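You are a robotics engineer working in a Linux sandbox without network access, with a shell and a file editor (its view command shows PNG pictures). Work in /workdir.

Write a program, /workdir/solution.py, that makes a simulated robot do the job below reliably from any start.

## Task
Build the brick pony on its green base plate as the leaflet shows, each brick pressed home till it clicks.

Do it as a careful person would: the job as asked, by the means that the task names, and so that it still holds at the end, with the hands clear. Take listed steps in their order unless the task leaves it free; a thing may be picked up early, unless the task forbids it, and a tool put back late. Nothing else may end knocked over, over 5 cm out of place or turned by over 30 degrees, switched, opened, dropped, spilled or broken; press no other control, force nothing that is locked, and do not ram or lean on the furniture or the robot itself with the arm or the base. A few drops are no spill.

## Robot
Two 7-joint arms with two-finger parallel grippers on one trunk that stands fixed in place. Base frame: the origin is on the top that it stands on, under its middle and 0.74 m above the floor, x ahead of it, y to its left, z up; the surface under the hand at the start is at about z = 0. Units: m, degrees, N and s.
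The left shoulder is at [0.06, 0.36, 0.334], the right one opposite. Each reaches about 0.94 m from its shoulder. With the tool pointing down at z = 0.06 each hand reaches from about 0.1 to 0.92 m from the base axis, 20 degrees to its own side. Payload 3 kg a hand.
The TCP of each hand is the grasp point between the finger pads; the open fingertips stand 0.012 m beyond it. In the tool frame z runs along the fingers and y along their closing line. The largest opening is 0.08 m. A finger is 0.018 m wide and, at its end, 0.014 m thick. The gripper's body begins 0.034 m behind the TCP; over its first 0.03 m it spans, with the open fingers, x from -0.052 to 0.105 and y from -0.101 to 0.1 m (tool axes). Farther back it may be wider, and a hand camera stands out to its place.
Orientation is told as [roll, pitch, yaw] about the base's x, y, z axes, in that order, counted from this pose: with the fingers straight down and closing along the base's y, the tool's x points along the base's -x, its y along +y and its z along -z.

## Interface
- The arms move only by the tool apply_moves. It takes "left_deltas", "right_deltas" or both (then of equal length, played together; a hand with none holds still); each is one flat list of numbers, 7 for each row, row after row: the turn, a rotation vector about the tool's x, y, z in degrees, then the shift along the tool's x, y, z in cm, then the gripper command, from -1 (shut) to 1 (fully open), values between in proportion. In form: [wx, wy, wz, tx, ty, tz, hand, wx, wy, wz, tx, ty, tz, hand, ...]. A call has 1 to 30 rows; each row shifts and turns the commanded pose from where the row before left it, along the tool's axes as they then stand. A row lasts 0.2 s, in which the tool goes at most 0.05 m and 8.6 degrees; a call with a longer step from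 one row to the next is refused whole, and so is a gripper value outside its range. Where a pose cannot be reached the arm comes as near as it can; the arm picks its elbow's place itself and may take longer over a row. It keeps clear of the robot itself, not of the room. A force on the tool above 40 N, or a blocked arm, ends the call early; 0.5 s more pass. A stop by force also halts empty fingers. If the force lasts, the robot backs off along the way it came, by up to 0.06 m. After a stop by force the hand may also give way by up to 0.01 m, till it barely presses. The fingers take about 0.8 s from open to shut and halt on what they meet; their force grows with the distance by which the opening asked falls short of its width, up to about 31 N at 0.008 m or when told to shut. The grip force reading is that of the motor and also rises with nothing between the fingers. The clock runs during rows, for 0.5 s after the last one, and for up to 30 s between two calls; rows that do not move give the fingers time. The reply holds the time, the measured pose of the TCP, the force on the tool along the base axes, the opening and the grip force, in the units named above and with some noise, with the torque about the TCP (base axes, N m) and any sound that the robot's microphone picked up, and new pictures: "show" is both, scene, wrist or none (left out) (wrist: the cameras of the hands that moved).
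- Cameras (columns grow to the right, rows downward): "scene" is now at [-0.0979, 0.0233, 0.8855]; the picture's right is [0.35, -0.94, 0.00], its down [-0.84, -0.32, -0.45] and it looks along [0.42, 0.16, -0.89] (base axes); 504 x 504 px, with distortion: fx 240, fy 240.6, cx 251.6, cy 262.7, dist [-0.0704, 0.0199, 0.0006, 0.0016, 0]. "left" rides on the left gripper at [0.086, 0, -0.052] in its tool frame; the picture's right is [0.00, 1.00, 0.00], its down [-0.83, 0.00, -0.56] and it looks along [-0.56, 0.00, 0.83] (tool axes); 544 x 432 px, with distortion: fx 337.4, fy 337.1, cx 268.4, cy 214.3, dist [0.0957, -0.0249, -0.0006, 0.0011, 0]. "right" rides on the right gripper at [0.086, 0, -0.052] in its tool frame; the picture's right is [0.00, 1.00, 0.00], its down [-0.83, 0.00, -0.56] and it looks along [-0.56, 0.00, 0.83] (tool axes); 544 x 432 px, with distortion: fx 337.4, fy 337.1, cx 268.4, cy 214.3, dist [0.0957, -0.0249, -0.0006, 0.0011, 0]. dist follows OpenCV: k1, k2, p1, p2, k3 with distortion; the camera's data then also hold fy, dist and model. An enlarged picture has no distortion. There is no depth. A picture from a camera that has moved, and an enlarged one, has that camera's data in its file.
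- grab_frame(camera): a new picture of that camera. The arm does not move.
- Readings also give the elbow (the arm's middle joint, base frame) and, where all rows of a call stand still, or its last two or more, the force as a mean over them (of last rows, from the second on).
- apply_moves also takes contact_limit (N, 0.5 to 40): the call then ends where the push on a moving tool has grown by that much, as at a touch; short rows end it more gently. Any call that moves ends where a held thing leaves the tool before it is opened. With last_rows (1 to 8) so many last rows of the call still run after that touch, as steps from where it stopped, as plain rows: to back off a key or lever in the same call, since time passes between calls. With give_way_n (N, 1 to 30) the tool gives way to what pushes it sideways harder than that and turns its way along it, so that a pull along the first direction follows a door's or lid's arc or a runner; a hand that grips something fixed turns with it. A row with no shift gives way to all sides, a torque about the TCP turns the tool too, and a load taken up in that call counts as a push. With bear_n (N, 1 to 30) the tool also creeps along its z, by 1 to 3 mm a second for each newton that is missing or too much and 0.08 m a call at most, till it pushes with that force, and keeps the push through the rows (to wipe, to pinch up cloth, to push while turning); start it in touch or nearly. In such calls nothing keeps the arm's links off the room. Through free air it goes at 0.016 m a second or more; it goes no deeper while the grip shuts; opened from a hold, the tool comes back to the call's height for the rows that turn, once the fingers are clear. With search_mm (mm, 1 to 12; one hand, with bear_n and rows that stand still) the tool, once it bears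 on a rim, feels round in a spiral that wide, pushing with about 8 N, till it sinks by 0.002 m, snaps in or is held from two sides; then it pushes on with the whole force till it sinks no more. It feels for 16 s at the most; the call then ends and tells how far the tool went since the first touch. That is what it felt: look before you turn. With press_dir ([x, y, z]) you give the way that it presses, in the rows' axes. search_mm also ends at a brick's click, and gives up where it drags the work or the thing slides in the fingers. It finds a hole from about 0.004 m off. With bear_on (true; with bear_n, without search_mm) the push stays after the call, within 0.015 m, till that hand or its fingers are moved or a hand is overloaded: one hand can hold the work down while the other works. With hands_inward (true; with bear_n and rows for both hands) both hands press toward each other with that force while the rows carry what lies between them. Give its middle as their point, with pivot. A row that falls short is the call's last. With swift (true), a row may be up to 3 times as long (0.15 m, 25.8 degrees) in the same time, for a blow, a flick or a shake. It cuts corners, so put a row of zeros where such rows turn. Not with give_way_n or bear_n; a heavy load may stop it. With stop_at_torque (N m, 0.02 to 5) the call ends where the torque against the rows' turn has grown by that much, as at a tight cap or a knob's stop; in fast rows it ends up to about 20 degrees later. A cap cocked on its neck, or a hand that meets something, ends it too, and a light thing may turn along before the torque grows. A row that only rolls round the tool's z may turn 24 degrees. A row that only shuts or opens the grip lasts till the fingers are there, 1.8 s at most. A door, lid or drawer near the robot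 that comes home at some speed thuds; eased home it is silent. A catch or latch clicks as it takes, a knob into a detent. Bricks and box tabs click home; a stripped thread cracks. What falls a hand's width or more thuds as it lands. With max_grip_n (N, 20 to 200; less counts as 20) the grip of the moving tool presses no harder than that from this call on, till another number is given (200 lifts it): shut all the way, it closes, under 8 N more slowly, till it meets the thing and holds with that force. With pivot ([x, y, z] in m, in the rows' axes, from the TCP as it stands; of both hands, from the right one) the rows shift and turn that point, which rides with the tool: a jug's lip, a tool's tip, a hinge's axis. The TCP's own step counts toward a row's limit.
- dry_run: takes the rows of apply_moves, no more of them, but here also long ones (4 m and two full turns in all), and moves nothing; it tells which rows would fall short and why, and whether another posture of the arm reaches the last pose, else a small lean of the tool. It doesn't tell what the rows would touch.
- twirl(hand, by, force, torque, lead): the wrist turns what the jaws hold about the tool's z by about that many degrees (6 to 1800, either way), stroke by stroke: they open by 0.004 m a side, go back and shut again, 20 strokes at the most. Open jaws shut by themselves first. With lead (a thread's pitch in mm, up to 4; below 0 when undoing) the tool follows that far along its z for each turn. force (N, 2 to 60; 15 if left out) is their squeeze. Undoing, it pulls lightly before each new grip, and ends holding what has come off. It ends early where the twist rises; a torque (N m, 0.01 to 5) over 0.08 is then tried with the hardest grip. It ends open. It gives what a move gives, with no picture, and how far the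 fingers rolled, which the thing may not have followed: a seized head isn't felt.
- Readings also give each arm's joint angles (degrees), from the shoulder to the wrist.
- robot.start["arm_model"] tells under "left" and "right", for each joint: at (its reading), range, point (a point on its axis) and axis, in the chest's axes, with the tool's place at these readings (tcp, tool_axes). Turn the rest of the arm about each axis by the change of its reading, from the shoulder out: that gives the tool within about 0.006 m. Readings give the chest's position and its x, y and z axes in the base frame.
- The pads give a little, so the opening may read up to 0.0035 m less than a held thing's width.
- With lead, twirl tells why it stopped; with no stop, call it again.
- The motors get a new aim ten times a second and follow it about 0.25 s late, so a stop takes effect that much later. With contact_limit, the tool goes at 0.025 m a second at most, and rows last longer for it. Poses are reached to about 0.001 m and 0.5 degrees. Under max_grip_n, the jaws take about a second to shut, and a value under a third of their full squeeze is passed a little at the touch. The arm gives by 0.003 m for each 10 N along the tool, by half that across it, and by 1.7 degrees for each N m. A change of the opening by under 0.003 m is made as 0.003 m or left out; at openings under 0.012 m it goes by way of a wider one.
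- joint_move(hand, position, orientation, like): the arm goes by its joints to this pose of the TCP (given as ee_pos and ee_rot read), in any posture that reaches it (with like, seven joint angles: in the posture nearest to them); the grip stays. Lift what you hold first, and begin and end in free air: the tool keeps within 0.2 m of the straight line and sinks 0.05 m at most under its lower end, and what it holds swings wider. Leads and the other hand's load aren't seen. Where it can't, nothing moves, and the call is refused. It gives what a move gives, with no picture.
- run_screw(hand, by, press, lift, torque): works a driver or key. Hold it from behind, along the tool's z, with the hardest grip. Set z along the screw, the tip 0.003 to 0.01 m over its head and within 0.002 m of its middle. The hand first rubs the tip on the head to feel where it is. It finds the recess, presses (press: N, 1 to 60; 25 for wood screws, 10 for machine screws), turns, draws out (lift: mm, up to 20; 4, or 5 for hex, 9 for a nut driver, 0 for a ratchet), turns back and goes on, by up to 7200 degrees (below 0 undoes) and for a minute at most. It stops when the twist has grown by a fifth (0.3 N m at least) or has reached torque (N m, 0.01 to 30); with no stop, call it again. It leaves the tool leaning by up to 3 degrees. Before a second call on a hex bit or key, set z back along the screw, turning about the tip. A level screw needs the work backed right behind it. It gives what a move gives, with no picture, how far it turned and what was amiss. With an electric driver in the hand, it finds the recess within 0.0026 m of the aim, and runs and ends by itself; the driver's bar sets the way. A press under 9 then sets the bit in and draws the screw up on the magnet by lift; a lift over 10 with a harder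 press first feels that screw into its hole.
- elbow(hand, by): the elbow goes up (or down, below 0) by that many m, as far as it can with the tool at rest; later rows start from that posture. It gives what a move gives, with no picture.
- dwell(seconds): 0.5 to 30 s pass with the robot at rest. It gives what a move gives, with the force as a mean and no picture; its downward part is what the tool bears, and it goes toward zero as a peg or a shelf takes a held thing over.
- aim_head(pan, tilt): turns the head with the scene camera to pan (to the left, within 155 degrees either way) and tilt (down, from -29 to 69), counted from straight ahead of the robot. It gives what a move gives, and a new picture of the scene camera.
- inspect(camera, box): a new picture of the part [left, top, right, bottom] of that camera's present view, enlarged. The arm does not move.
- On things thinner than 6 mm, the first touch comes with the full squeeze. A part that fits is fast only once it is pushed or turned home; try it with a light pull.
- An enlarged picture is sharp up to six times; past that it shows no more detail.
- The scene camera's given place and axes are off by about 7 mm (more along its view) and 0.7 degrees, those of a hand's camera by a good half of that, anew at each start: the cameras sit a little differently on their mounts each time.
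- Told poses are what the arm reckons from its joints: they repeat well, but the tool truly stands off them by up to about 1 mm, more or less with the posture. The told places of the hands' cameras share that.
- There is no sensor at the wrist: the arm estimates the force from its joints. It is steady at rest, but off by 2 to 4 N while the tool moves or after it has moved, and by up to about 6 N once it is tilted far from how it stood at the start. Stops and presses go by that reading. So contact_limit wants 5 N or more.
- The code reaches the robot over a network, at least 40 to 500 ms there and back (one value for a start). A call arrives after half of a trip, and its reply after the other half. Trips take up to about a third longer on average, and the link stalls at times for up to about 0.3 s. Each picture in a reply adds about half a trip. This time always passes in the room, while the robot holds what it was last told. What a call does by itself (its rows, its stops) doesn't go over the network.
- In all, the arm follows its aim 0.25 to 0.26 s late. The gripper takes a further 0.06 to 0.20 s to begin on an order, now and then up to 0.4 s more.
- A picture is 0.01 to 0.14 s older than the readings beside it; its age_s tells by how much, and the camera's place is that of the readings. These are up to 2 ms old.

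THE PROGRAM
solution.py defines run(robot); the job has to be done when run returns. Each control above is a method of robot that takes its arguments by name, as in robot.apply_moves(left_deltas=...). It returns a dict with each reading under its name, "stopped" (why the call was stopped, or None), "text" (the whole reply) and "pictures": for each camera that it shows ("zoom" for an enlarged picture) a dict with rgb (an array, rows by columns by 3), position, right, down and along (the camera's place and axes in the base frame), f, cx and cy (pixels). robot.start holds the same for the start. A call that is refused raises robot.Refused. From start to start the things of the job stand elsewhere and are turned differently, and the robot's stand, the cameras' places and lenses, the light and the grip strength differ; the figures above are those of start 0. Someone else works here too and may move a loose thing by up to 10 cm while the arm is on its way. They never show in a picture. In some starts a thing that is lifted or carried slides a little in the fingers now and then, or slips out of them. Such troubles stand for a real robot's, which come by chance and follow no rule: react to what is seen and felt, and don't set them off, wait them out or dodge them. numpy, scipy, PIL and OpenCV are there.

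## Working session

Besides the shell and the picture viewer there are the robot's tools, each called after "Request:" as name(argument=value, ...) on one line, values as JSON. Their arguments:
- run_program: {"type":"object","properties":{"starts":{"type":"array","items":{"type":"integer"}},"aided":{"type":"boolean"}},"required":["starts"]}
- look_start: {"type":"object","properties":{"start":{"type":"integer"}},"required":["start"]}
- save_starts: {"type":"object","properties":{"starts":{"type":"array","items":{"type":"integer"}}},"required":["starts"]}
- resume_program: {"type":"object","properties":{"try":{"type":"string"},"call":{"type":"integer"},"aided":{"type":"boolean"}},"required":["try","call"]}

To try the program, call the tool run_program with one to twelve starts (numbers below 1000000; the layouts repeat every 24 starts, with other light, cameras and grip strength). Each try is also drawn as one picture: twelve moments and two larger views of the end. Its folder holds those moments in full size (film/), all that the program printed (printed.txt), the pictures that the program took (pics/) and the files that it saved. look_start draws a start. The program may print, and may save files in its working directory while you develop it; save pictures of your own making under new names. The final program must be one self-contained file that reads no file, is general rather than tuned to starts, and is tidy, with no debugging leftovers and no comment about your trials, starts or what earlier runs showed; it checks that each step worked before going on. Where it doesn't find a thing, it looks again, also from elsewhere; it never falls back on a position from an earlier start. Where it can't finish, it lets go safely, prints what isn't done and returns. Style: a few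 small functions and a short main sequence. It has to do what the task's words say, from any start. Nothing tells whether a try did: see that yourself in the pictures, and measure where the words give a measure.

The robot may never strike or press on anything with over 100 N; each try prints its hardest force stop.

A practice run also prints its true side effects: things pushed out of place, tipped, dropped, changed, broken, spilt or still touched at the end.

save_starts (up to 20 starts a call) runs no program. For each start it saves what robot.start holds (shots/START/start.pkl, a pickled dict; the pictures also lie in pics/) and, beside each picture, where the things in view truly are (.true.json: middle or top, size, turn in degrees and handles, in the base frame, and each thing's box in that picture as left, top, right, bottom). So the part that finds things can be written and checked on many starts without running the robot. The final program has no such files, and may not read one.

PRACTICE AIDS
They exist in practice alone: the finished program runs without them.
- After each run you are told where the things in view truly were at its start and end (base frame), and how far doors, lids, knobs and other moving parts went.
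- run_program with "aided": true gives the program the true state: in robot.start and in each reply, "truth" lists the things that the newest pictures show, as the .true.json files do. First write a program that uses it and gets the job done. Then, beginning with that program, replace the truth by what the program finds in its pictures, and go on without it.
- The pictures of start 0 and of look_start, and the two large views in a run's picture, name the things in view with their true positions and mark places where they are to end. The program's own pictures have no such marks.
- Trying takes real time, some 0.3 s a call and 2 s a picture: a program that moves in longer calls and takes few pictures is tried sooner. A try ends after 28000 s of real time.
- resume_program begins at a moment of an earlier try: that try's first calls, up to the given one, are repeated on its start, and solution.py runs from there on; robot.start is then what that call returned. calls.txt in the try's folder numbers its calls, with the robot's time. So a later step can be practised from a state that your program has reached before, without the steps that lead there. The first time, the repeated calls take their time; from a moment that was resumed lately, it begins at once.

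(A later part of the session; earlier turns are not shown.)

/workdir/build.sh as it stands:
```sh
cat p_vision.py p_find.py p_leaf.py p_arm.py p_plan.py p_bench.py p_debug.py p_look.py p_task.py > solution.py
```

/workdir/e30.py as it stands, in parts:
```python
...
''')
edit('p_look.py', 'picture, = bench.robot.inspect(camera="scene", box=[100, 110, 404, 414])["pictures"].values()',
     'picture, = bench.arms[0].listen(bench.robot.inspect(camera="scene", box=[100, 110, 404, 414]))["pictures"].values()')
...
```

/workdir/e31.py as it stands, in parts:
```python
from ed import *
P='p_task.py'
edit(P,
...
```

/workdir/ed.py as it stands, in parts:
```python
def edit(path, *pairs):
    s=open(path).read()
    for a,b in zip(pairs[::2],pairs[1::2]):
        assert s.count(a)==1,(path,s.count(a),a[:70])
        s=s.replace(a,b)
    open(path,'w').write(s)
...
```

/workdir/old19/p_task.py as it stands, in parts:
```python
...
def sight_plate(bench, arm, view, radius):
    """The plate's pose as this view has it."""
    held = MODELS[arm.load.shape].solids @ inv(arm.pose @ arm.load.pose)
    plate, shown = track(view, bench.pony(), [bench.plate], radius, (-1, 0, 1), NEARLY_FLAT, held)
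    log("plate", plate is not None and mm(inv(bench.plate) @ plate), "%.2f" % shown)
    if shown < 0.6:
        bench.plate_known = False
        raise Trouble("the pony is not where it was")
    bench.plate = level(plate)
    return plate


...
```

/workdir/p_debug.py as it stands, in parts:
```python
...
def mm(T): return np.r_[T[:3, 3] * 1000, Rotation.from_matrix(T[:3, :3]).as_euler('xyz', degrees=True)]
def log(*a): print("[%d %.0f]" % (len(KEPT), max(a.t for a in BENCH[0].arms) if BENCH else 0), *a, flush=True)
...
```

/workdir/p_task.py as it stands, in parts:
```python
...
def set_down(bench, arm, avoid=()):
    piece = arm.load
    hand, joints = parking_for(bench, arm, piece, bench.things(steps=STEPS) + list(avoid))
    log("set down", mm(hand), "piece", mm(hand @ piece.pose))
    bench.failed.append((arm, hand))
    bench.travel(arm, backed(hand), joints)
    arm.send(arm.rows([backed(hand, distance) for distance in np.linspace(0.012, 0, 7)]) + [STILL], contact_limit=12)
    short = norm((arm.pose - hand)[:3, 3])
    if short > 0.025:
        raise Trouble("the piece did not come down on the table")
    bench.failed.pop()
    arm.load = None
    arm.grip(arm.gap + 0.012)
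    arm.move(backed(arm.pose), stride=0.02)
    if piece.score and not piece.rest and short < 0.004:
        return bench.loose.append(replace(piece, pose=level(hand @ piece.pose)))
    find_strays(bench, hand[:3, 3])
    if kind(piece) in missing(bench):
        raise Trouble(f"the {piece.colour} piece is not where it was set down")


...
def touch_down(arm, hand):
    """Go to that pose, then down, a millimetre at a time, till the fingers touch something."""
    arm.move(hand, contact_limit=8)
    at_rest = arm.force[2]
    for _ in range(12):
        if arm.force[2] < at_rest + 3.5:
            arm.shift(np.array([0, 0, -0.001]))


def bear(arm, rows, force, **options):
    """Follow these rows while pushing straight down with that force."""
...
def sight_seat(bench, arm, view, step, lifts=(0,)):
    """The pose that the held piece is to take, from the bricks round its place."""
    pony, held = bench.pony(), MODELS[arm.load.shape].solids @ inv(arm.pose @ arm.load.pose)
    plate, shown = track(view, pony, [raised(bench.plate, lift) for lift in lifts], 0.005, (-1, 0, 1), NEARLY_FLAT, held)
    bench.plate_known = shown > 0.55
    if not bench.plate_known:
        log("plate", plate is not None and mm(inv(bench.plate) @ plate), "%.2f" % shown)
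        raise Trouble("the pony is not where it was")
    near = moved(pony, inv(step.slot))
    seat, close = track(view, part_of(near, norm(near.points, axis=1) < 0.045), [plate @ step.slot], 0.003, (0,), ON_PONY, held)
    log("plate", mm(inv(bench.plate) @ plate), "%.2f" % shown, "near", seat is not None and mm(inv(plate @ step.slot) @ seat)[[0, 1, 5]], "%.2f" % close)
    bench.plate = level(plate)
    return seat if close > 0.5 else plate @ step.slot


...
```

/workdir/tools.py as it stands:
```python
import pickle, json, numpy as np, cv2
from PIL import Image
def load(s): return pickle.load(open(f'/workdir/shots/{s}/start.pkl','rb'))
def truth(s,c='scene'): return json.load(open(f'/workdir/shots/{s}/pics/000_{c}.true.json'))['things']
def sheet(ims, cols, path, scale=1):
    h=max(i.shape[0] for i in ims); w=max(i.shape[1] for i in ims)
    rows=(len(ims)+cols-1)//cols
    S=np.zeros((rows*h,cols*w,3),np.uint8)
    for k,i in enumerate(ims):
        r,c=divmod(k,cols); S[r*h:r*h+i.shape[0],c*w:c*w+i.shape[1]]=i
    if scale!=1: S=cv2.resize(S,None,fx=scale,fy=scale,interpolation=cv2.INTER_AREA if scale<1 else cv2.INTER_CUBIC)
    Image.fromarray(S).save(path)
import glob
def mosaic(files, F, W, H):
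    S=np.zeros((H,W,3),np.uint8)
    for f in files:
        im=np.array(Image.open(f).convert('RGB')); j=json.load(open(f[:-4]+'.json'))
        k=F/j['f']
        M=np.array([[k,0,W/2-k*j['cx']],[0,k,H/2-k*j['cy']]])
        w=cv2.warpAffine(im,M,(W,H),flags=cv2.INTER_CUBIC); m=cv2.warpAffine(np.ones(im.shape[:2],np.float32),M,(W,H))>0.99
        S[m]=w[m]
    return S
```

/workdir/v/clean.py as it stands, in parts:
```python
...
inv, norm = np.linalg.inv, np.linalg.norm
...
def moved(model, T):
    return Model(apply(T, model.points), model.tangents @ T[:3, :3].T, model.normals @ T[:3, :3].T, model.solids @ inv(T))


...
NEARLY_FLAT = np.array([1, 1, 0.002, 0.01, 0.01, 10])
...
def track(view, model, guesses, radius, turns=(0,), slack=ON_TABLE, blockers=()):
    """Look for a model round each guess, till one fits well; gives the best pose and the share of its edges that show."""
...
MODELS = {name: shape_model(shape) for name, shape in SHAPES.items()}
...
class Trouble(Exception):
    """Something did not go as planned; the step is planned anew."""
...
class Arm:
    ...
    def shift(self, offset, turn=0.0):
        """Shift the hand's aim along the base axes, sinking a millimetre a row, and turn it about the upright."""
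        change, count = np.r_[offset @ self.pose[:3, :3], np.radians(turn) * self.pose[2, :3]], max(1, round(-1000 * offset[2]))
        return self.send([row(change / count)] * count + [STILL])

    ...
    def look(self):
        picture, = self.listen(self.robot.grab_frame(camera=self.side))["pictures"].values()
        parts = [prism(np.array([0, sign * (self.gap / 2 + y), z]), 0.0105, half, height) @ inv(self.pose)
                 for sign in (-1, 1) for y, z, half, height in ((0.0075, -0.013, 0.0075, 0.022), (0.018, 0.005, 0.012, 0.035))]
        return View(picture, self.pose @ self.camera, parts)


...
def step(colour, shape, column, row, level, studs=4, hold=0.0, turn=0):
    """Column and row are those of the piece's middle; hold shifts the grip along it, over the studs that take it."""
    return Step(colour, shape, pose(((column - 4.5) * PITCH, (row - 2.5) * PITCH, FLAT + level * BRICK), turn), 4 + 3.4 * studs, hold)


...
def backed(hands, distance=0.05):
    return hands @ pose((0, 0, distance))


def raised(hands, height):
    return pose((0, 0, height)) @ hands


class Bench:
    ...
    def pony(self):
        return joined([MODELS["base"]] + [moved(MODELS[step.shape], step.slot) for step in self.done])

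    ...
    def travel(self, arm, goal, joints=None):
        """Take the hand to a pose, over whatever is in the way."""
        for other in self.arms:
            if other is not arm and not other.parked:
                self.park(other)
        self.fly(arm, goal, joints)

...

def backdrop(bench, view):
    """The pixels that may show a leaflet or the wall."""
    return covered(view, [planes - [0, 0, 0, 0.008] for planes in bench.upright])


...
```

```bash
cd /workdir && cat p_find.py p_leaf.py p_plan.py
```

```text
# ---------------------------------------------------------------- finding the pieces

SHAPES = {"2x2": Shape("box", 2, 2, BRICK), "2x3": Shape("box", 3, 2, BRICK), "2x6": Shape("box", 6, 2, BRICK),
          "1x2": Shape("box", 1, 2, BRICK), "slope": Shape("slope", 2, 2, BRICK), "plate": Shape("box", 2, 2, FLAT),
          "tile": Shape("tile", 2, 2, FLAT), "round": Shape("round", 2, 2, BRICK), "peg": Shape("round", 1, 1, BRICK),
          "base": Shape("box", 10, 6, FLAT)}
MODELS = {name: shape_model(shape) for name, shape in SHAPES.items()}
KINDS = {"white": ("2x2", "2x3", "2x6", "1x2", "slope", "peg"), "pink": ("slope", "plate"), "blue": ("2x2",),
         "brown": ("2x2",), "red": ("round",), "orange": ("round",), "yellow": ("tile",)}
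# Logarithms of red over green, blue over green and brightness, each against the wood around.
TINTS = [("wood", 0, 0, 0), ("wood", -0.02, 0.03, -0.55), ("wood", 0.1, -0.12, 0.2), ("white", -0.15, 0.2, 0.2),
         ("white", -0.15, 0.2, -0.25), ("pink", 0.27, 0.4, 0), ("blue", -0.54, 0.8, -0.7), ("brown", 0.12, 0.06, -0.85),
         ("red", 0.82, 0.19, -0.8), ("orange", 0.49, -0.45, -0.5), ("yellow", 0.14, -0.9, -0.35),
         ("yellow", 0.08, -0.48, -0.1),
         ("green", -0.8, -0.1, -0.7), ("green", -0.45, 0.0, -0.3)]


@dataclass(eq=False)
class Found:
    colour: str
    shape: str
    pose: np.ndarray
    score: float
    rest: int = 0


def symmetry(shape):
    """The least turn, in degrees, that leaves a shape as it was."""
    return 360 if shape.form == "slope" else 90 if shape.nx == shape.ny else 180


def rests(name):
    """The ways in which a piece can lie, the upright one first. Each has its turn and lift, its edges and the yaws to try."""
    shape, points = SHAPES[name], MODELS[name].points
    turns = [pose(pitch=pitch) for pitch in (0, 180, -90)] + [pose(roll=90)] * (symmetry(shape) > 90)
    turns += {"slope": [pose(roll=-90), pose(pitch=139.2)], "round": [turns[2] @ pose(yaw=spin) for spin in (22, 45, 68)]}.get(name, [])
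    for i, T in enumerate(turns):
        low, high = apply(T, points).min(0), apply(T, points).max(0)
        T = pose(-np.r_[(low + high)[:2] / 2, low[2]]) @ T if i else T
        period = 360 if i > 1 else 1 if name == "peg" else symmetry(shape)
        yield Rest(T, moved(joined([MODELS[name]] + [underside(shape), *flanks(shape)] * (i > 0)), T), np.arange(0, period, 18 / max(shape.nx, shape.ny)))


Rest = namedtuple("Rest", "pose model yaws")
RESTS = {name: list(rests(name)) for name in SHAPES}


def tint(log):
    red, green, blue = np.moveaxis(log, -1, 0)
    return np.stack([red - green, blue - green, log.mean(-1)], -1)


def colour_map(view):
    """The name of the colour at each pixel."""
    small = cv2.resize(view.rgb, None, fx=0.25, fy=0.25, interpolation=cv2.INTER_AREA)
    red, blue, light = np.moveaxis(tint(np.log(small + 12.0)), -1, 0)
    wood = (red - blue > 0.03) & (abs(red - 0.08) < 0.22) & (blue > -0.6)
    if wood.any():
        wood &= light > np.median(light[wood]) - 0.5
        small[~wood] = np.median(small[wood], 0)
    around = cv2.resize(cv2.medianBlur(small, 35), view.rgb.shape[1::-1])
    seen = tint(np.log(cv2.blur(view.smooth, (3, 3)) / (around + np.float32(12))))
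    far = [(((seen - np.float32(known[1:])) * np.float32([1, 1, 0.3])) ** 2).sum(-1) for known in TINTS]
    return np.array([known[0] for known in TINTS])[np.argmin(far, 0)]


def outline(view, name, T):
    mask = np.zeros(view.rgb.shape[:2], np.uint8)
    hull = cv2.convexHull(view.project(apply(T, MODELS[name].points)).round().astype(np.int32))
    return cv2.fillConvexPoly(mask, hull, 1) > 0


def identify(view, colour, blob, upset):
    """The piece of that colour that best explains a blob of pixels, or None. Kinds that were upset may lie any way up."""
    pixels, best, stressed = np.argwhere(blob)[:, ::-1], None, copy.copy(view)
    stressed.field = view.field * np.where(cv2.dilate(blob.astype(np.uint8), np.ones((7, 7))), 1, 0.5).astype(np.float32)[..., None]
    for name in KINDS[colour]:
        for i, (rest, model, yaws) in enumerate(RESTS[name][:None if (colour, name) in upset else 1]):
            T = pose(view.back(pixels[::7], 0.5 * model.points[:, 2].max()).mean(0) * [1, 1, 0])
            if not 0.25 < len(pixels) / max(1, outline(view, name, T @ rest).sum()) < 2.8:
                continue
            T, votes = settle(view, model, settle(view, model, search(stressed, model, T, 0.009, yaws, step=0.0015))[0])
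            shown = outline(view, name, T @ rest)
            whole = view.inside(view.project(apply(T, model.points))).mean()
            if whole < 0.85 or len(votes) < 25 or votes.mean() < 0.5 or blob[shown].mean() < 0.4:
                continue
            score = (votes - 0.4).sum() * (blob & shown).sum() / (blob | shown).sum()
            if best is None or score > best.score:
                best = Found(colour, name, T @ rest, score, i)
    return best


def covered(view, solids):
    """The pixels in which these solids hide the table."""
    height, width = view.rgb.shape[:2]
    pixels = np.stack(np.meshgrid(np.arange(2, width, 4), np.arange(2, height, 4)), -1)
    hidden = ~in_sight(view.back(pixels, 0), view.camera[:3, 3], solids).reshape(pixels.shape[:2])
    return cv2.resize(hidden.astype(np.uint8), (width, height), interpolation=cv2.INTER_NEAREST) > 0


def blind_parts(view):
    """The pixels at the rim of a picture and those that the fingers cover."""
    return ndimage.binary_dilation(np.pad(covered(view, view.blockers)[1:-1, 1:-1], 1, constant_values=True), np.ones((5, 5)))


def blobs(colours, colour, gap=3):
    """The patches of a colour that have bare wood round them."""
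    mask = cv2.morphologyEx((colours == colour).astype(np.uint8), cv2.MORPH_OPEN if gap > 3 else cv2.MORPH_CLOSE, np.ones((3, 3)))
    mask = cv2.morphologyEx(mask, cv2.MORPH_CLOSE, np.ones((gap, gap)))
    count, labels, stats, _ = cv2.connectedComponentsWithStats(cv2.morphologyEx(mask, cv2.MORPH_OPEN, np.ones((4, 4))))
    for blob in (labels == i for i in range(1, count) if stats[i, cv2.CC_STAT_AREA] > 50):
        around = (cv2.dilate(blob.astype(np.uint8), np.ones((25, 25))) > 0) & ~blob
        if np.mean(colours[around] == "wood") > 0.15:
            yield blob


def detect(view, upset, backdrop):
    """The pieces that lie on the table in this view, outside the backdrop's pixels."""
    colours, blind = np.where(backdrop, "", colour_map(view)), blind_parts(view)
    found = [identify(view, colour, blob, upset) for colour in KINDS for blob in blobs(colours, colour) if not blind[blob].any()]
    return [piece for piece in found if piece]


def plate_guesses(view):
    """For each green patch of about the plate's size, the plate's pose both ways round."""
    for blob in blobs(colour_map(view), "green", 45):
        spread = 1000 * view.back(np.argwhere(blob)[::5, ::-1], FLAT)[:, :2]
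        (x, y), (length, breadth), turn = cv2.minAreaRect(spread.astype(np.float32))
        if 135 < max(length, breadth) < 190 and 75 < min(length, breadth) < 125:
            yield [pose((x / 1000, y / 1000, 0), turn + 90 * (breadth > length) + flip) for flip in (0, 180)]


def leaflet_model():
    """The folded card: its foot lies along y, and its page leans back towards x."""
    half, back, high, deep = 0.2125, 0.157, 0.26, 0.195
    corners = [(0, -half, 0), (0, half, 0), (back, half, high), (back, -half, high)]
    solid = prism(np.array([deep / 2, 0, 0]), deep / 2, half, high)
    solid[8] = np.array([-high, 0, back, 0]) / np.hypot(high, back)
    return model_of(polygon(corners, 0.008), [solid])


def pads_model(gap):
    """The edges of the finger pads that the hand's camera sees."""
    tip, top, near, far = -0.00934, 0.0059, -0.009, 0.0085
    lines = np.array([((near, 0.001, tip), (near, 0.0142, tip)), ((near, 0.0093, tip), (near, 0.0093, top)),
                      ((near, 0.0142, tip), (near, 0.0142, top)), ((near, 0, top), (near, 0.0081, top)),
                      ((near, 0.0081, top), (far, 0.0081, top)), ((far, 0.0081, top), (far, 0, top))]) + [0, gap / 2, 0]
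    return model_of([segment(a, b, 0.001) for a, b in (*lines, *lines * [1, -1, 1])])


LEAFLET = leaflet_model()


def find_leaflet(view, known=None):
    """The leaflet's pose: the known one, unless it shows plainly somewhere else."""
    def shown(T):
        return support(view, visible(view, LEAFLET, T), T).sum() / len(LEAFLET.points)

    if known is not None and shown(known) > 0.5:
        return known
    seeds = [pose((x, y, 0)) for x in (0.39, 0.47, 0.55, 0.63) for y in np.arange(-0.48, 0.5, 0.08)]
    rough = [search(view, LEAFLET, T, 0.058, range(-24, 25, 3), step=0.007) for T in seeds]
    T = max((search(view, LEAFLET, T, 0.008, (-1.5, -0.75, 0, 0.75, 1.5), step=0.002) for T in rough), key=shown)
    return T if known is None or shown(T) > 0.62 else known


# ---------------------------------------------------------------- the leaflet's steps

@dataclass(eq=False)
class Step:
    colour: str
    shape: str
    slot: np.ndarray
    force: float
    hold: float


def step(colour, shape, column, row, level, studs=4, hold=0.0, turn=0):
    """Column and row are those of the piece's middle; hold shifts the grip along it, over the studs that take it."""
    return Step(colour, shape, pose(((column - 4.5) * PITCH, (row - 2.5) * PITCH, FLAT + level * BRICK), turn), 4 + 3.4 * studs, hold)


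STEPS = [step("red", "round", 0.5, 4.5, 0), step("orange", "round", 8.5, 0.5, 0),
         step("brown", "2x2", 2.5, 2.5, 0), step("brown", "2x2", 6.5, 2.5, 0),
         step("white", "2x2", 2.5, 2.5, 1), step("white", "2x2", 6.5, 2.5, 1),
         step("white", "2x6", 4.5, 2.5, 2, studs=8),
         step("white", "2x3", 2, 2.5, 3, hold=0.007), step("blue", "2x2", 4.5, 2.5, 3), step("white", "2x2", 6.5, 2.5, 3),
         step("pink", "slope", 0.5, 2.5, 4, studs=2, hold=-0.006, turn=180), step("yellow", "tile", 4.5, 2.5, 4),
         step("white", "2x2", 6.5, 2.5, 4),
         step("white", "2x3", 7, 2.5, 5, hold=-0.007),
         step("white", "1x2", 7, 2.5, 6, studs=2), step("pink", "slope", 5.5, 2.5, 6, studs=2, hold=-0.006, turn=180),
         step("white", "slope", 8.5, 2.5, 6, studs=2, hold=-0.006),
         step("pink", "plate", 6.5, 2.5, 7),
         step("white", "peg", 7, 2, 7 + 1 / 3, studs=1), step("white", "peg", 7, 3, 7 + 1 / 3, studs=1)]
# Where a push on the pony goes down through a leg, clear of the ears.
LEGS = [step("brown", "2x2", column, 2.5, 0, studs=6) for column in (3, 5.7)]


# ---------------------------------------------------------------- reach and clearance

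def post(x, y, radius, height):
    return prism(np.array([x, y, 0]), radius, radius, height, True)


# Balls (x, y, z, radius) that cover the hand: its body, the camera, the box across from it and the flange.
HAND = np.array([(0, y, z, 0.021) for y in np.linspace(-0.083, 0.083, 7) for z in (0.054, 0.088)]
                + [(x, y, 0.038, 0.004) for x in (-0.014, 0.014) for y in np.linspace(-0.095, 0.095, 11)]
                + [(-0.096, 0, 0.066, 0.019), (-0.06, 0, 0.083, 0.012), (0.036, 0, 0.062, 0.021)]
                + [(0.05, y, z, 0.002) for y in (-0.016, 0, 0.016) for z in (0.046, 0.078)]
                + [(0, 0, z, 0.047) for z in (0.14, 0.18, 0.22)] + [(0, y, 0.135, 0.028) for y in (-0.065, 0.075)])
FIXTURES = [post(0, 0, 0.05, 0.05), post(0, 0, 0.042, 0.13), post(0, 0, 0.022, 1.0)] + [
    solid for y in (-0.36, 0.36) for solid in (post(0.06, y, 0.06, 0.39), post(0.06, y, 0.072, 0.05),
                                               prism(np.array([-0.02, y, 0]), 0.075, 0.075, 0.1),
                                               prism(np.array([-0.015, y, 0]), 0.08, 0.095, 0.02))]
WALL = prism(np.array([1.0, 0, 0]), 0.28, 2, 2)
TABLE = prism(np.array([0, 0, -1.0]), 2, 2, 1)
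# The room that the robot's controller keeps free round its own columns.
COLUMNS = [post(0.06, y, 0.1, 0.39) for y in (-0.36, 0.36)] + [post(0, 0, 0.024, 1.0)]


def fingers(opening):
    outline = [(0, -0.011), (0.007, -0.011), (0.013, -0.011), (0, 0), (0.014, 0), (0.016, 0.012), (0.025, 0.025)]
    return np.array([(x, sign * (opening / 2 + y), z, 0.001) for x in (-0.008, 0, 0.008) for sign in (-1, 1) for y, z in outline])


def placed(hands, balls):
    centres = balls[:, :3] @ hands[:, :3, :3].transpose(0, 2, 1) + hands[:, None, :3, 3]
    return np.dstack([centres, np.tile(balls[:, 3], (len(hands), 1))])


def room(balls, solids):
    """For each set of balls, the least gap to any of the solids."""
    gaps = np.ones(balls.shape[:2])
    for planes in solids:
        gaps = np.minimum(gaps, (balls[..., :3] @ planes[:, :3].T + planes[:, 3]).max(2) - balls[..., 3])
    return gaps.min(1)


def apart(balls, others):
    gaps = norm(balls[:, :, None, :3] - others[:, None, :, :3], axis=3) - balls[:, :, None, 3] - others[:, None, :, 3]
    return gaps.min((1, 2))


def arm_balls(chain, joints):
    """Balls that cover the arm, from the shoulder (the first three) to the hand."""
    hands, points, axes = chain.forward(joints)
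    shoulder, elbow, wrist = points[:, 1], points[:, 3], points[:, 5]
    centres = [shoulder + t * axes[:, 1] for t in (-0.065, 0, 0.065)] + [elbow + t * axes[:, 3] for t in (-0.055, 0.055)]
    centres += [shoulder + t * (points[:, 2] - shoulder) for t in (0.35, 0.7)]
    centres += [wrist + t * axes[:, 4] * np.sign(((elbow - wrist) * axes[:, 4]).sum(1))[:, None] for t in (0.3, 0.22, 0.14, 0.07)]
    centres += [wrist, wrist + 0.065 * axes[:, 5], wrist - 0.065 * axes[:, 5]]
    links = np.dstack([np.stack(centres, 1), np.full((len(joints), len(centres)), 0.055)])
    return np.concatenate([links, placed(hands, HAND)], 1)


def solid(shape, T):
    """A piece with its studs as one solid."""
    form, nx, ny, height = SHAPES[shape]
    return prism(np.zeros(3), nx * PITCH / 2, ny * PITCH / 2, height + STUD_H * (form != "tile"), form == "round") @ inv(T)


def corners(shape, T):
    """Points on a piece's outline and its middle, as balls."""
    points = apply(T, np.r_[MODELS[shape].points[::4], [[0, 0, SHAPES[shape].height / 2]]])
    return np.c_[points, np.zeros(len(points))]
```

```bash
cd /workdir && grep -H -E "\] (borne|again) " runs/0[2-3]*_start*/printed.txt | cut -c1-170 | tail -60; ls runs | tail -30; cat resume.py; cat x2.py | head -30
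```

```text
runs/026_start45/printed.txt:[133 1292] borne [ 1.22  0.12 -5.    0.1  -0.3   0.25] [-0.2  -2.33  9.5 ] 1
runs/026_start45/printed.txt:[133 1294] again 2 6 1
runs/026_start45/printed.txt:[133 1310] borne [-0.05 -1.18 -4.3   0.1  -0.2   0.05] [-1.39 -3.29 15.01] 1
runs/026_start45/printed.txt:[133 1312] again 3 12 1
runs/026_start45/printed.txt:[133 1327] borne [ 0.75  0.84 -3.7  -0.1   0.3   0.05] [-3.86 -3.63 16.21] 1
runs/032_start45/printed.txt:[0 1285] again brown 2x2 [19.2  0.   6.4] 12 1
runs/032_start45/printed.txt:[0 1298] borne [-1.74  0.52 -4.3  -0.1   0.4   0.09] [-1.21 -1.02 12.19] 0
runs/032_start45/printed.txt:[10 1436] again brown 2x2 [19.2  0.   6.4] 8 1
runs/032_start45/printed.txt:[10 1453] borne [ 0.49  0.32 -4.4  -0.6   0.7  -0.18] [ 0.06 -1.17 11.51] 1
runs/032_start45/printed.txt:[10 1456] borne [ 0.4   0.34 -4.5  -0.5   0.4  -0.18] [ 0.34 -0.61 17.96] 1
runs/032_start45/printed.txt:[10 1459] borne [ 0.04  0.11 -4.7   0.8  -1.8  -0.88] [-0.62 -0.64 23.89] 1
runs/032_start45/printed.txt:[10 1461] again white peg [ 40.    8.  147.2] 10 1
runs/032_start45/printed.txt:[10 1480] borne [ 0.07 -0.64 -4.4   0.5   1.   -0.18] [-0.46 -0.85  3.98] 1
runs/032_start45/printed.txt:[10 1483] borne [ 0.05 -0.74 -4.4   0.5   1.   -0.18] [-0.26 -0.06  5.4 ] 1
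runs/032_start45/printed.txt:[10 1486] borne [ 0.25 -0.78 -4.5  -0.2   0.8  -0.58] [-0.35 -0.16  7.27] 1
runs/032_start45/printed.txt:[10 1488] again white peg [ 40.   -8.  147.2] 10 1
runs/032_start45/printed.txt:[10 1502] borne [-0.63  0.12 -4.2   0.1  -0.1  -0.08] [-0.43 -1.22  3.78] 1
runs/032_start45/printed.txt:[10 1505] borne [-1.12  0.22 -4.3   0.   -0.2  -0.08] [-0.27 -0.98  5.4 ] 1
runs/032_start45/printed.txt:[10 1508] borne [-1.14  0.12 -4.5   0.   -0.2  -0.08] [ 0.01 -0.93  7.35] 1
runs/032_start45/printed.txt:[10 1510] again brown 2x2 [-32.    0.    6.4] 2 1
runs/032_start45/printed.txt:[10 1531] borne [-2.2  -2.4  -5.57  0.    0.3  -0.47] [-1.48 -2.51 13.39] 1
runs/032_start45/printed.txt:[10 1532] borne [-0.82  0.06 -5.97 -0.1   0.3  -0.47] [-2.34 -8.86 26.84] 1
runs/032_start45/printed.txt:[10 1533] borne [ 0.08  1.7  -6.36  0.02  0.3  -0.37] [-3.44 -8.89 28.71] 1
runs/033_start40/printed.txt:[84 967] again brown 2x2 [-32.    0.    6.4] 11 1
runs/033_start40/printed.txt:[84 993] borne [ 0.31 -0.05 -4.4  -0.2   0.1  -0.08] [-1.18  0.05 11.83] 0
runs/033_start46/printed.txt:[59 569] again brown 2x2 [-32.    0.    6.4] 12 1
runs/033_start46/printed.txt:[59 582] borne [ 0.57  0.06 -4.5   0.7  -0.8  -0.15] [ 0.07  0.23 11.05] 0
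runs/033_start57/printed.txt:[67 648] again brown 2x2 [-32.    0.    6.4] 10 1
runs/033_start57/printed.txt:[67 672] borne [ 1.01 -0.19 -5.1   0.1  -0.2  -0.07] [-1.7   0.34 11.72] 0
runs/033_start62/printed.txt:[138 1428] again brown 2x2 [19.2  0.   6.4] 11 1
runs/033_start62/printed.txt:[138 1451] borne [-0.87 -0.74 -3.4   0.6  -1.3  -0.02] [-1.54  0.09 11.45] 1
runs/033_start62/printed.txt:[138 1454] borne [-0.66 -0.67 -3.5   0.6  -1.6  -0.02] [-0.43 -0.5  17.8 ] 1
runs/033_start62/printed.txt:[138 1457] borne [-0.76 -0.66 -3.6   0.6  -2.2  -0.02] [-1.46  0.18 24.26] 1
runs/033_start62/printed.txt:[138 1459] again pink slope [ 16.    0.  121.6] 11 1
runs/033_start62/printed.txt:[138 1480] borne [ 0.09 -0.27 -3.5   0.3  -0.3   0.08] [-2.31 -1.29  5.03] 1
runs/033_start62/printed.txt:[138 1483] borne [ 0.13  0.03 -3.6  -0.5  -0.3  -0.72] [-1.86 -0.39  7.94] 1
runs/033_start62/printed.txt:[138 1486] borne [ 0.13  0.03 -3.6  -0.2   0.1  -0.72] [-1.23 -0.11 10.49] 1
runs/033_start62/printed.txt:[138 1488] again white 1x2 [ 40.    0.  121.6] 11 1
runs/033_start62/printed.txt:[138 1509] borne [-0.22  0.28 -3.2  -0.   -0.2  -0.22] [-2.89  0.67  5.53] 0
runs/034_start47/printed.txt:[80 834] again brown 2x2 [-32.    0.    6.4] 8 1
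runs/034_start47/printed.txt:[80 849] borne [ 0.55  0.68 -4.3   0.1   0.    0.06] [ 0.13  0.63 11.72] 0
runs/034_start55/printed.txt:[110 1315] again brown 2x2 [19.2  0.   6.4] 4 1
runs/034_start55/printed.txt:[110 1331] borne [ 0.23  0.26 -4.5   0.3  -0.9   0.4 ] [-0.49  0.   11.54] 1
runs/034_start55/printed.txt:[110 1334] borne [-0.75  0.84 -4.6  -0.   -1.6   0.3 ] [ 0.51  0.18 17.64] 1
runs/034_start55/printed.txt:[110 1337] borne [-1.05  0.8  -4.8   0.1  -2.9   0.6 ] [ 1.14  0.2  24.1 ] 1
runs/034_start55/printed.txt:[110 1339] again white peg [ 40.   -8.  147.2] 12 1
runs/034_start55/printed.txt:[110 1358] borne [ 0.66  0.34 -4.6  -0.2   1.2   0.4 ] [0.15 0.54 3.68] 1
runs/034_start55/printed.txt:[110 1361] borne [ 0.48  0.22 -4.6   0.2   0.9  -0.1 ] [-0.2   0.39  5.21] 1
runs/034_start55/printed.txt:[110 1364] borne [ 0.48  0.22 -4.7   0.2   1.   -0.1 ] [1.17 1.82 7.05] 1
runs/034_start55/printed.txt:[110 1366] again brown 2x2 [-32.    0.    6.4] 0 1
runs/035_start55/printed.txt:[0 1445] again brown 2x2 [-24.    0.    6.4] 10 1
runs/035_start55/printed.txt:[0 1466] borne [ 2.86 -0.19 -4.23  0.41 -0.2  -0.02] [ 2.03  0.51 11.51] 1
runs/035_start55/printed.txt:[0 1469] borne [ 2.76 -0.11 -4.27  0.31 -0.4  -0.02] [ 2.89  0.52 17.94] 1
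runs/035_start55/printed.txt:[0 1472] borne [ 2.72 -0.11 -4.18  0.03 -1.    0.16] [ 2.2   0.43 23.7 ] 1
runs/035_start55/printed.txt:[0 1474] again white slope [ 64.    0.  121.6] 2 1
runs/036_start49/printed.txt:[0 1270] again brown 2x2 [19.2  0.   6.4] 123 1
runs/036_start49/printed.txt:[0 1285] borne [-0.58 -0.11 -3.    0.   -0.3   0.15] [ 1.1  -1.45 11.28] 1
runs/036_start49/printed.txt:[0 1288] borne [-5.43 -0.13 -4.8   0.7  -0.5   0.05] [ 0.95 -2.64 17.17] 0
runs/039_start69/printed.txt:[102 1051] again brown 2x2 [19.2  0.   6.4] 122 1
runs/039_start69/printed.txt:[102 1072] borne [ 1.84  0.31 -4.6  -0.5   0.5   0.49] [-1.77  0.42 11.43] 0
033_start46
033_start47
033_start57
033_start61
033_start62
033_start68
034_start47
034_start49
034_start50
034_start51
034_start52
034_start53
034_start54
034_start55
035_start55
036_start49
037_start51
038_start54
039_start56
039_start58
039_start59
039_start63
039_start64
039_start65
039_start66
039_start67
039_start69
039_start72
039_start79
039_start84
"""python resume.py RUN K NDONE UNCLICKED exp.py : builds solution.py that restores the bench of picture K and runs experiment(bench)"""
import sys,pickle,os,numpy as np
from tools import load
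run,k,ndone,unclicked,exp=sys.argv[1],int(sys.argv[2]),int(sys.argv[3]),int(sys.argv[4]),sys.argv[5]
os.system('sh build.sh')
get=lambda k: pickle.load(open(f'runs/{run}/k{k:03d}.pkl','rb'))
d=get(k); cams={}
for j in range(k,0,-1):
    e=get(j)
    if 'side' in e: cams.setdefault(e['side'],e['camera'].tolist())
    if len(cams)==2: break
s=load(int(run.split('start')[1])%24)
st=dict(arm_model=s['arm_model'],cams=cams,plate=d['plate'].tolist(),leaflet=d['leaflet'].tolist(),loose=[(c,h,T.tolist(),float(sc)) for c,h,T,sc in d['loose']],
        load=d.get('load') and (d['load'][0],d['load'][1].tolist()))
open('solution.py','a').write(f'''

ST={st!r}
class Wrap:
    def __init__(s, robot):
        s._r = robot; pic = dict(position=[0,0,0], right=[1,0,0], down=[0,1,0], along=[0,0,1])
        s.start = dict(robot.dwell(seconds=0.5), arm_model=ST["arm_model"], pictures=dict(left=pic, right=pic))
    def __getattr__(s, name): return getattr(s._r, name)
def run(robot):
    global note_leaflet, scene_picture
    note_leaflet = scene_picture = lambda *a: None
    bench = Bench(Wrap(robot)); BENCH.append(bench)
    bench.plate, bench.leaflet, bench.plate_known = np.array(ST["plate"]), np.array(ST["leaflet"]), True
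    bench.loose = [Found(c, h, np.array(T), sc) for c, h, T, sc in ST["loose"]]
    bench.done = STEPS[:{ndone}]; bench.sounds["click"] = {ndone}; bench.sounds["pop"] = {unclicked}
    for arm in bench.arms:
        arm.camera = np.array(ST["cams"][arm.side]); arm.parked = norm((arm.pose - bench.parking(arm))[:3, 3]) < 0.02
    experiment(bench)
'''+open(exp).read())
def experiment(bench):
    for step in STEPS[len(bench.done):]:
        persist(bench, build, step)
    persist(bench, check_pony)
    for arm in bench.arms:
        if not arm.parked: bench.park(arm)
    print("done", len(bench.done), bench.unclicked(), "." * 1200)
```

```bash
cd /workdir && cat > /tmp/e.py <<'EOF'
from ed import *
edit('p_task.py',
'''    at_rest = arm.force[2]
    for _ in range(12):
        if arm.force[2] < at_rest + 3.5:
            arm.shift(np.array([0, 0, -0.001]))
''','''    at_rest = arm.force[2]
    for _ in range(10):
        arm.shift(np.array([0, 0, -0.001]))
        if arm.force[2] > at_rest + 3.5:
            return
    raise Trouble("the fingers found nothing to press on")
''',
'''    bench.travel(arm, backed(hand), joints)
    touch_down(arm, hand)
''','''    bench.travel(arm, backed(hand), joints)
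    sight_plate(bench, arm.look())
    touch_down(arm, hand)
''',
'''    pony, held = bench.pony(), MODELS[arm.load.shape].solids @ inv(arm.pose @ arm.load.pose)
    plate, shown = track(view, pony, [raised(bench.plate, lift) for lift in lifts], 0.005, (-1, 0, 1), NEARLY_FLAT, held)
    bench.plate_known = shown > 0.55
    if not bench.plate_known:
        log("plate", plate is not None and mm(inv(bench.plate) @ plate), "%.2f" % shown)
        raise Trouble("the pony is not where it was")
    near = moved(pony, inv(step.slot))
''','''    held = MODELS[arm.load.shape].solids @ inv(arm.pose @ arm.load.pose)
    plate, near = sight_plate(bench, view, lifts, held), moved(bench.pony(), inv(step.slot))
''',
'''    log("plate", mm(inv(bench.plate) @ plate), "%.2f" % shown, "near", seat''','''    log("near", seat''')
edit('p_look.py',
'''def backdrop(bench, view):''','''def sight_plate(bench, view, lifts=(0,), blockers=()):
    """The exact pose of the plate with what is built on it, which should show about where it was."""
    plate, shown = track(view, bench.pony(), [raised(bench.plate, lift) for lift in lifts], 0.005, (-1, 0, 1), NEARLY_FLAT, blockers)
    log("plate", plate is not None and mm(inv(bench.plate) @ plate), "%.2f" % shown)
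    bench.plate_known = shown > 0.55
    if not bench.plate_known:
        raise Trouble("the plate is not where it was")
    return plate


def backdrop(bench, view):''')
EOF
PYTHONPATH=. python /tmp/e.py && python clean.py v/clean.py && awk 'length>132 {print FILENAME":"NR": "length": "$0}' v/clean.py | cut -c1-220; cat tr.sh; cat p_debug.py
```

```text
undefined []
unused []
unused attrs set()
1682 lines; longest 154 ; over 140: 7
v/clean.py:331: 136:     turns += {"slope": [pose(roll=-90), pose(pitch=139.2)], "round": [turns[2] @ pose(yaw=spin) for spin in (22, 45, 68)]}.get(name, [])
v/clean.py:336: 154:         yield Rest(T, moved(joined([MODELS[name]] + [underside(shape), *flanks(shape)] * (i > 0)), T), np.arange(0, period, 18 / max(shape.nx, shape.ny)))
v/clean.py:621: 134:     return Step(colour, shape, pose(((column - 4.5) * PITCH, (row - 2.5) * PITCH, FLAT + level * BRICK), turn), 4 + 3.4 * studs, hold)
v/clean.py:738: 135:         """The wall, the leaflet and another that may stand to the left of the pieces; at first, all the room that they may take up."""
v/clean.py:773: 136:         itself = [room(balls[:, 7:], COLUMNS), apart(balls[:, 11:], balls[:, :3]) - 0.025, apart(balls, self.at_rest[-arm.sign]) - 0.05,
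v/clean.py:798: 138:         """Postures that rise to that height, swing over and come down to the given one. The detour shifts the swing's ends and middle."""
v/clean.py:817: 135:         return Route((np.maximum(lack * [[1], [3]] - 0.002, 0) ** 2).sum() + max(risk - 0.002, 0), risk < 0.002, height, detour, route)
v/clean.py:879: 133:     return within_reach(bench, arm, [pose(foot, arm.sign * (bearing + turn)) @ pose((distance - back, 0, 0.27), 0, lean + 100 * back)
v/clean.py:976: 133:     plate, shown = track(view, bench.pony(), [raised(bench.plate, lift) for lift in lifts], 0.005, (-1, 0, 1), NEARLY_FLAT, blockers)
v/clean.py:1050: 139:     votes = np.array([ndimage.map_coordinates(colour_votes(bench, view, colour), view.project(grid).T[::-1], order=0).T for view in views])
v/clean.py:1097: 142:     seen, _ = track(View(picture, camera_of(picture)), spread, guesses, 0.032, np.arange(-1.5, 2, 0.5), np.array([1, 1, 0.02, 0.02, 0.02, 1]))
v/clean.py:1179: 142:             hold, square = (inv(rest) @ pose((-0.004 * slope, 0, height), turn) @ pose((along, 0, 0), 0, lean) for turn in (yaw, yaw - askew))
v/clean.py:1183: 135:                 yield abs(lean) / 15 + abs(askew) / 10 + abs(end) + 200 * fall - 12 * uprightness(piece.shape, left), hold, inv(square)
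v/clean.py:1259: 134:             i = next((i for i in good[:60] if direct_takes(bench, step, replace(piece, pose=hands[i] @ piece.pose), things)), good[0])
v/clean.py:1285: 141:     """Bring one of these pieces to a free spot from where it can be taken properly. If a neighbour or the plate is in the way, move that."""
v/clean.py:1315: 136:                     yield Take(cost + penalty(bench, arm, piece.pose @ hold), arm, piece, piece.pose, hold, inv(hold), posture, opening)
v/clean.py:1361: 151:         yield from ((cost - 200 * min(gap, 0.015), arm, hand, posture) for cost, hand, posture, gap in zip(costs, hands, joints, slack) if gap > 0.003)
v/clean.py:1402: 133:             yield shift, lane, [p for p in bench.loose if p not in shut_in and room(corners(p.shape, p.pose)[None], lane)[0] < 0.012]
v/clean.py:1410: 135:             some = list(slides(bench, ways, shift, [solid(piece.shape, piece.pose) for piece in bench.loose if piece not in blocking]))
v/clean.py:1569: 133:     """Fetch a step's piece and press it home, or bring it nearer if that needs another grip. True once it is on and all is tight."""
v/clean.py:1595: 143:     ways = [(costs[i] + 2 * arm.parked + penalty(bench, arm, hands[i]) - 1000 * min(slack, 0.004), arm, hands[i], joints) for arm in bench.arms
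v/clean.py:1596: 143:             for i, (slack, joints) in enumerate(zip(*bench.reach(arm, hands, bench.things(), 0, (0.03, 0)))) if slack > 0 and spare[i] > 0.008]
for d in runs/$1_start*; do echo "== $d"; grep "TROUBLE\|pop\|passed its limit\|again\|fish\|ot done\|slide\|posture\|^done" $d/printed.txt | sed 's/\.\.\.\.*//' | cut -c1-140; done


import pickle, time
np.set_printoptions(suppress=True, linewidth=170, precision=2)
KEPT, BENCH = [], []
def mm(T): return np.r_[T[:3, 3] * 1000, Rotation.from_matrix(T[:3, :3]).as_euler('xyz', degrees=True)]
def log(*a): print("[%d %.0f]" % (len(KEPT), max(a.t for a in BENCH[0].arms) if BENCH else 0), *a, flush=True)
def keep(picture, arm=None):
    b = BENCH[0] if BENCH else None
    KEPT.append(1)
    d = dict(picture=picture)
    if arm: d.update(side=arm.side, pose=arm.pose, gap=arm.gap, camera=arm.camera, load=arm.load and (arm.load.shape, arm.load.pose))
    if b: d.update(plate=b.plate, done=[STEPS.index(s) for s in b.done], loose=[(p.colour, p.shape, p.pose, p.score) for p in b.loose], leaflet=b.leaflet)
    pickle.dump(d, open("k%03d.pkl" % len(KEPT), "wb"))
def extra(r): return [l for l in r['text'].split('\n') if not l.startswith(('t:', 'left_', 'right_', 'chest', 'head', 'left joints', 'right joints', 'stops so'))]
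```

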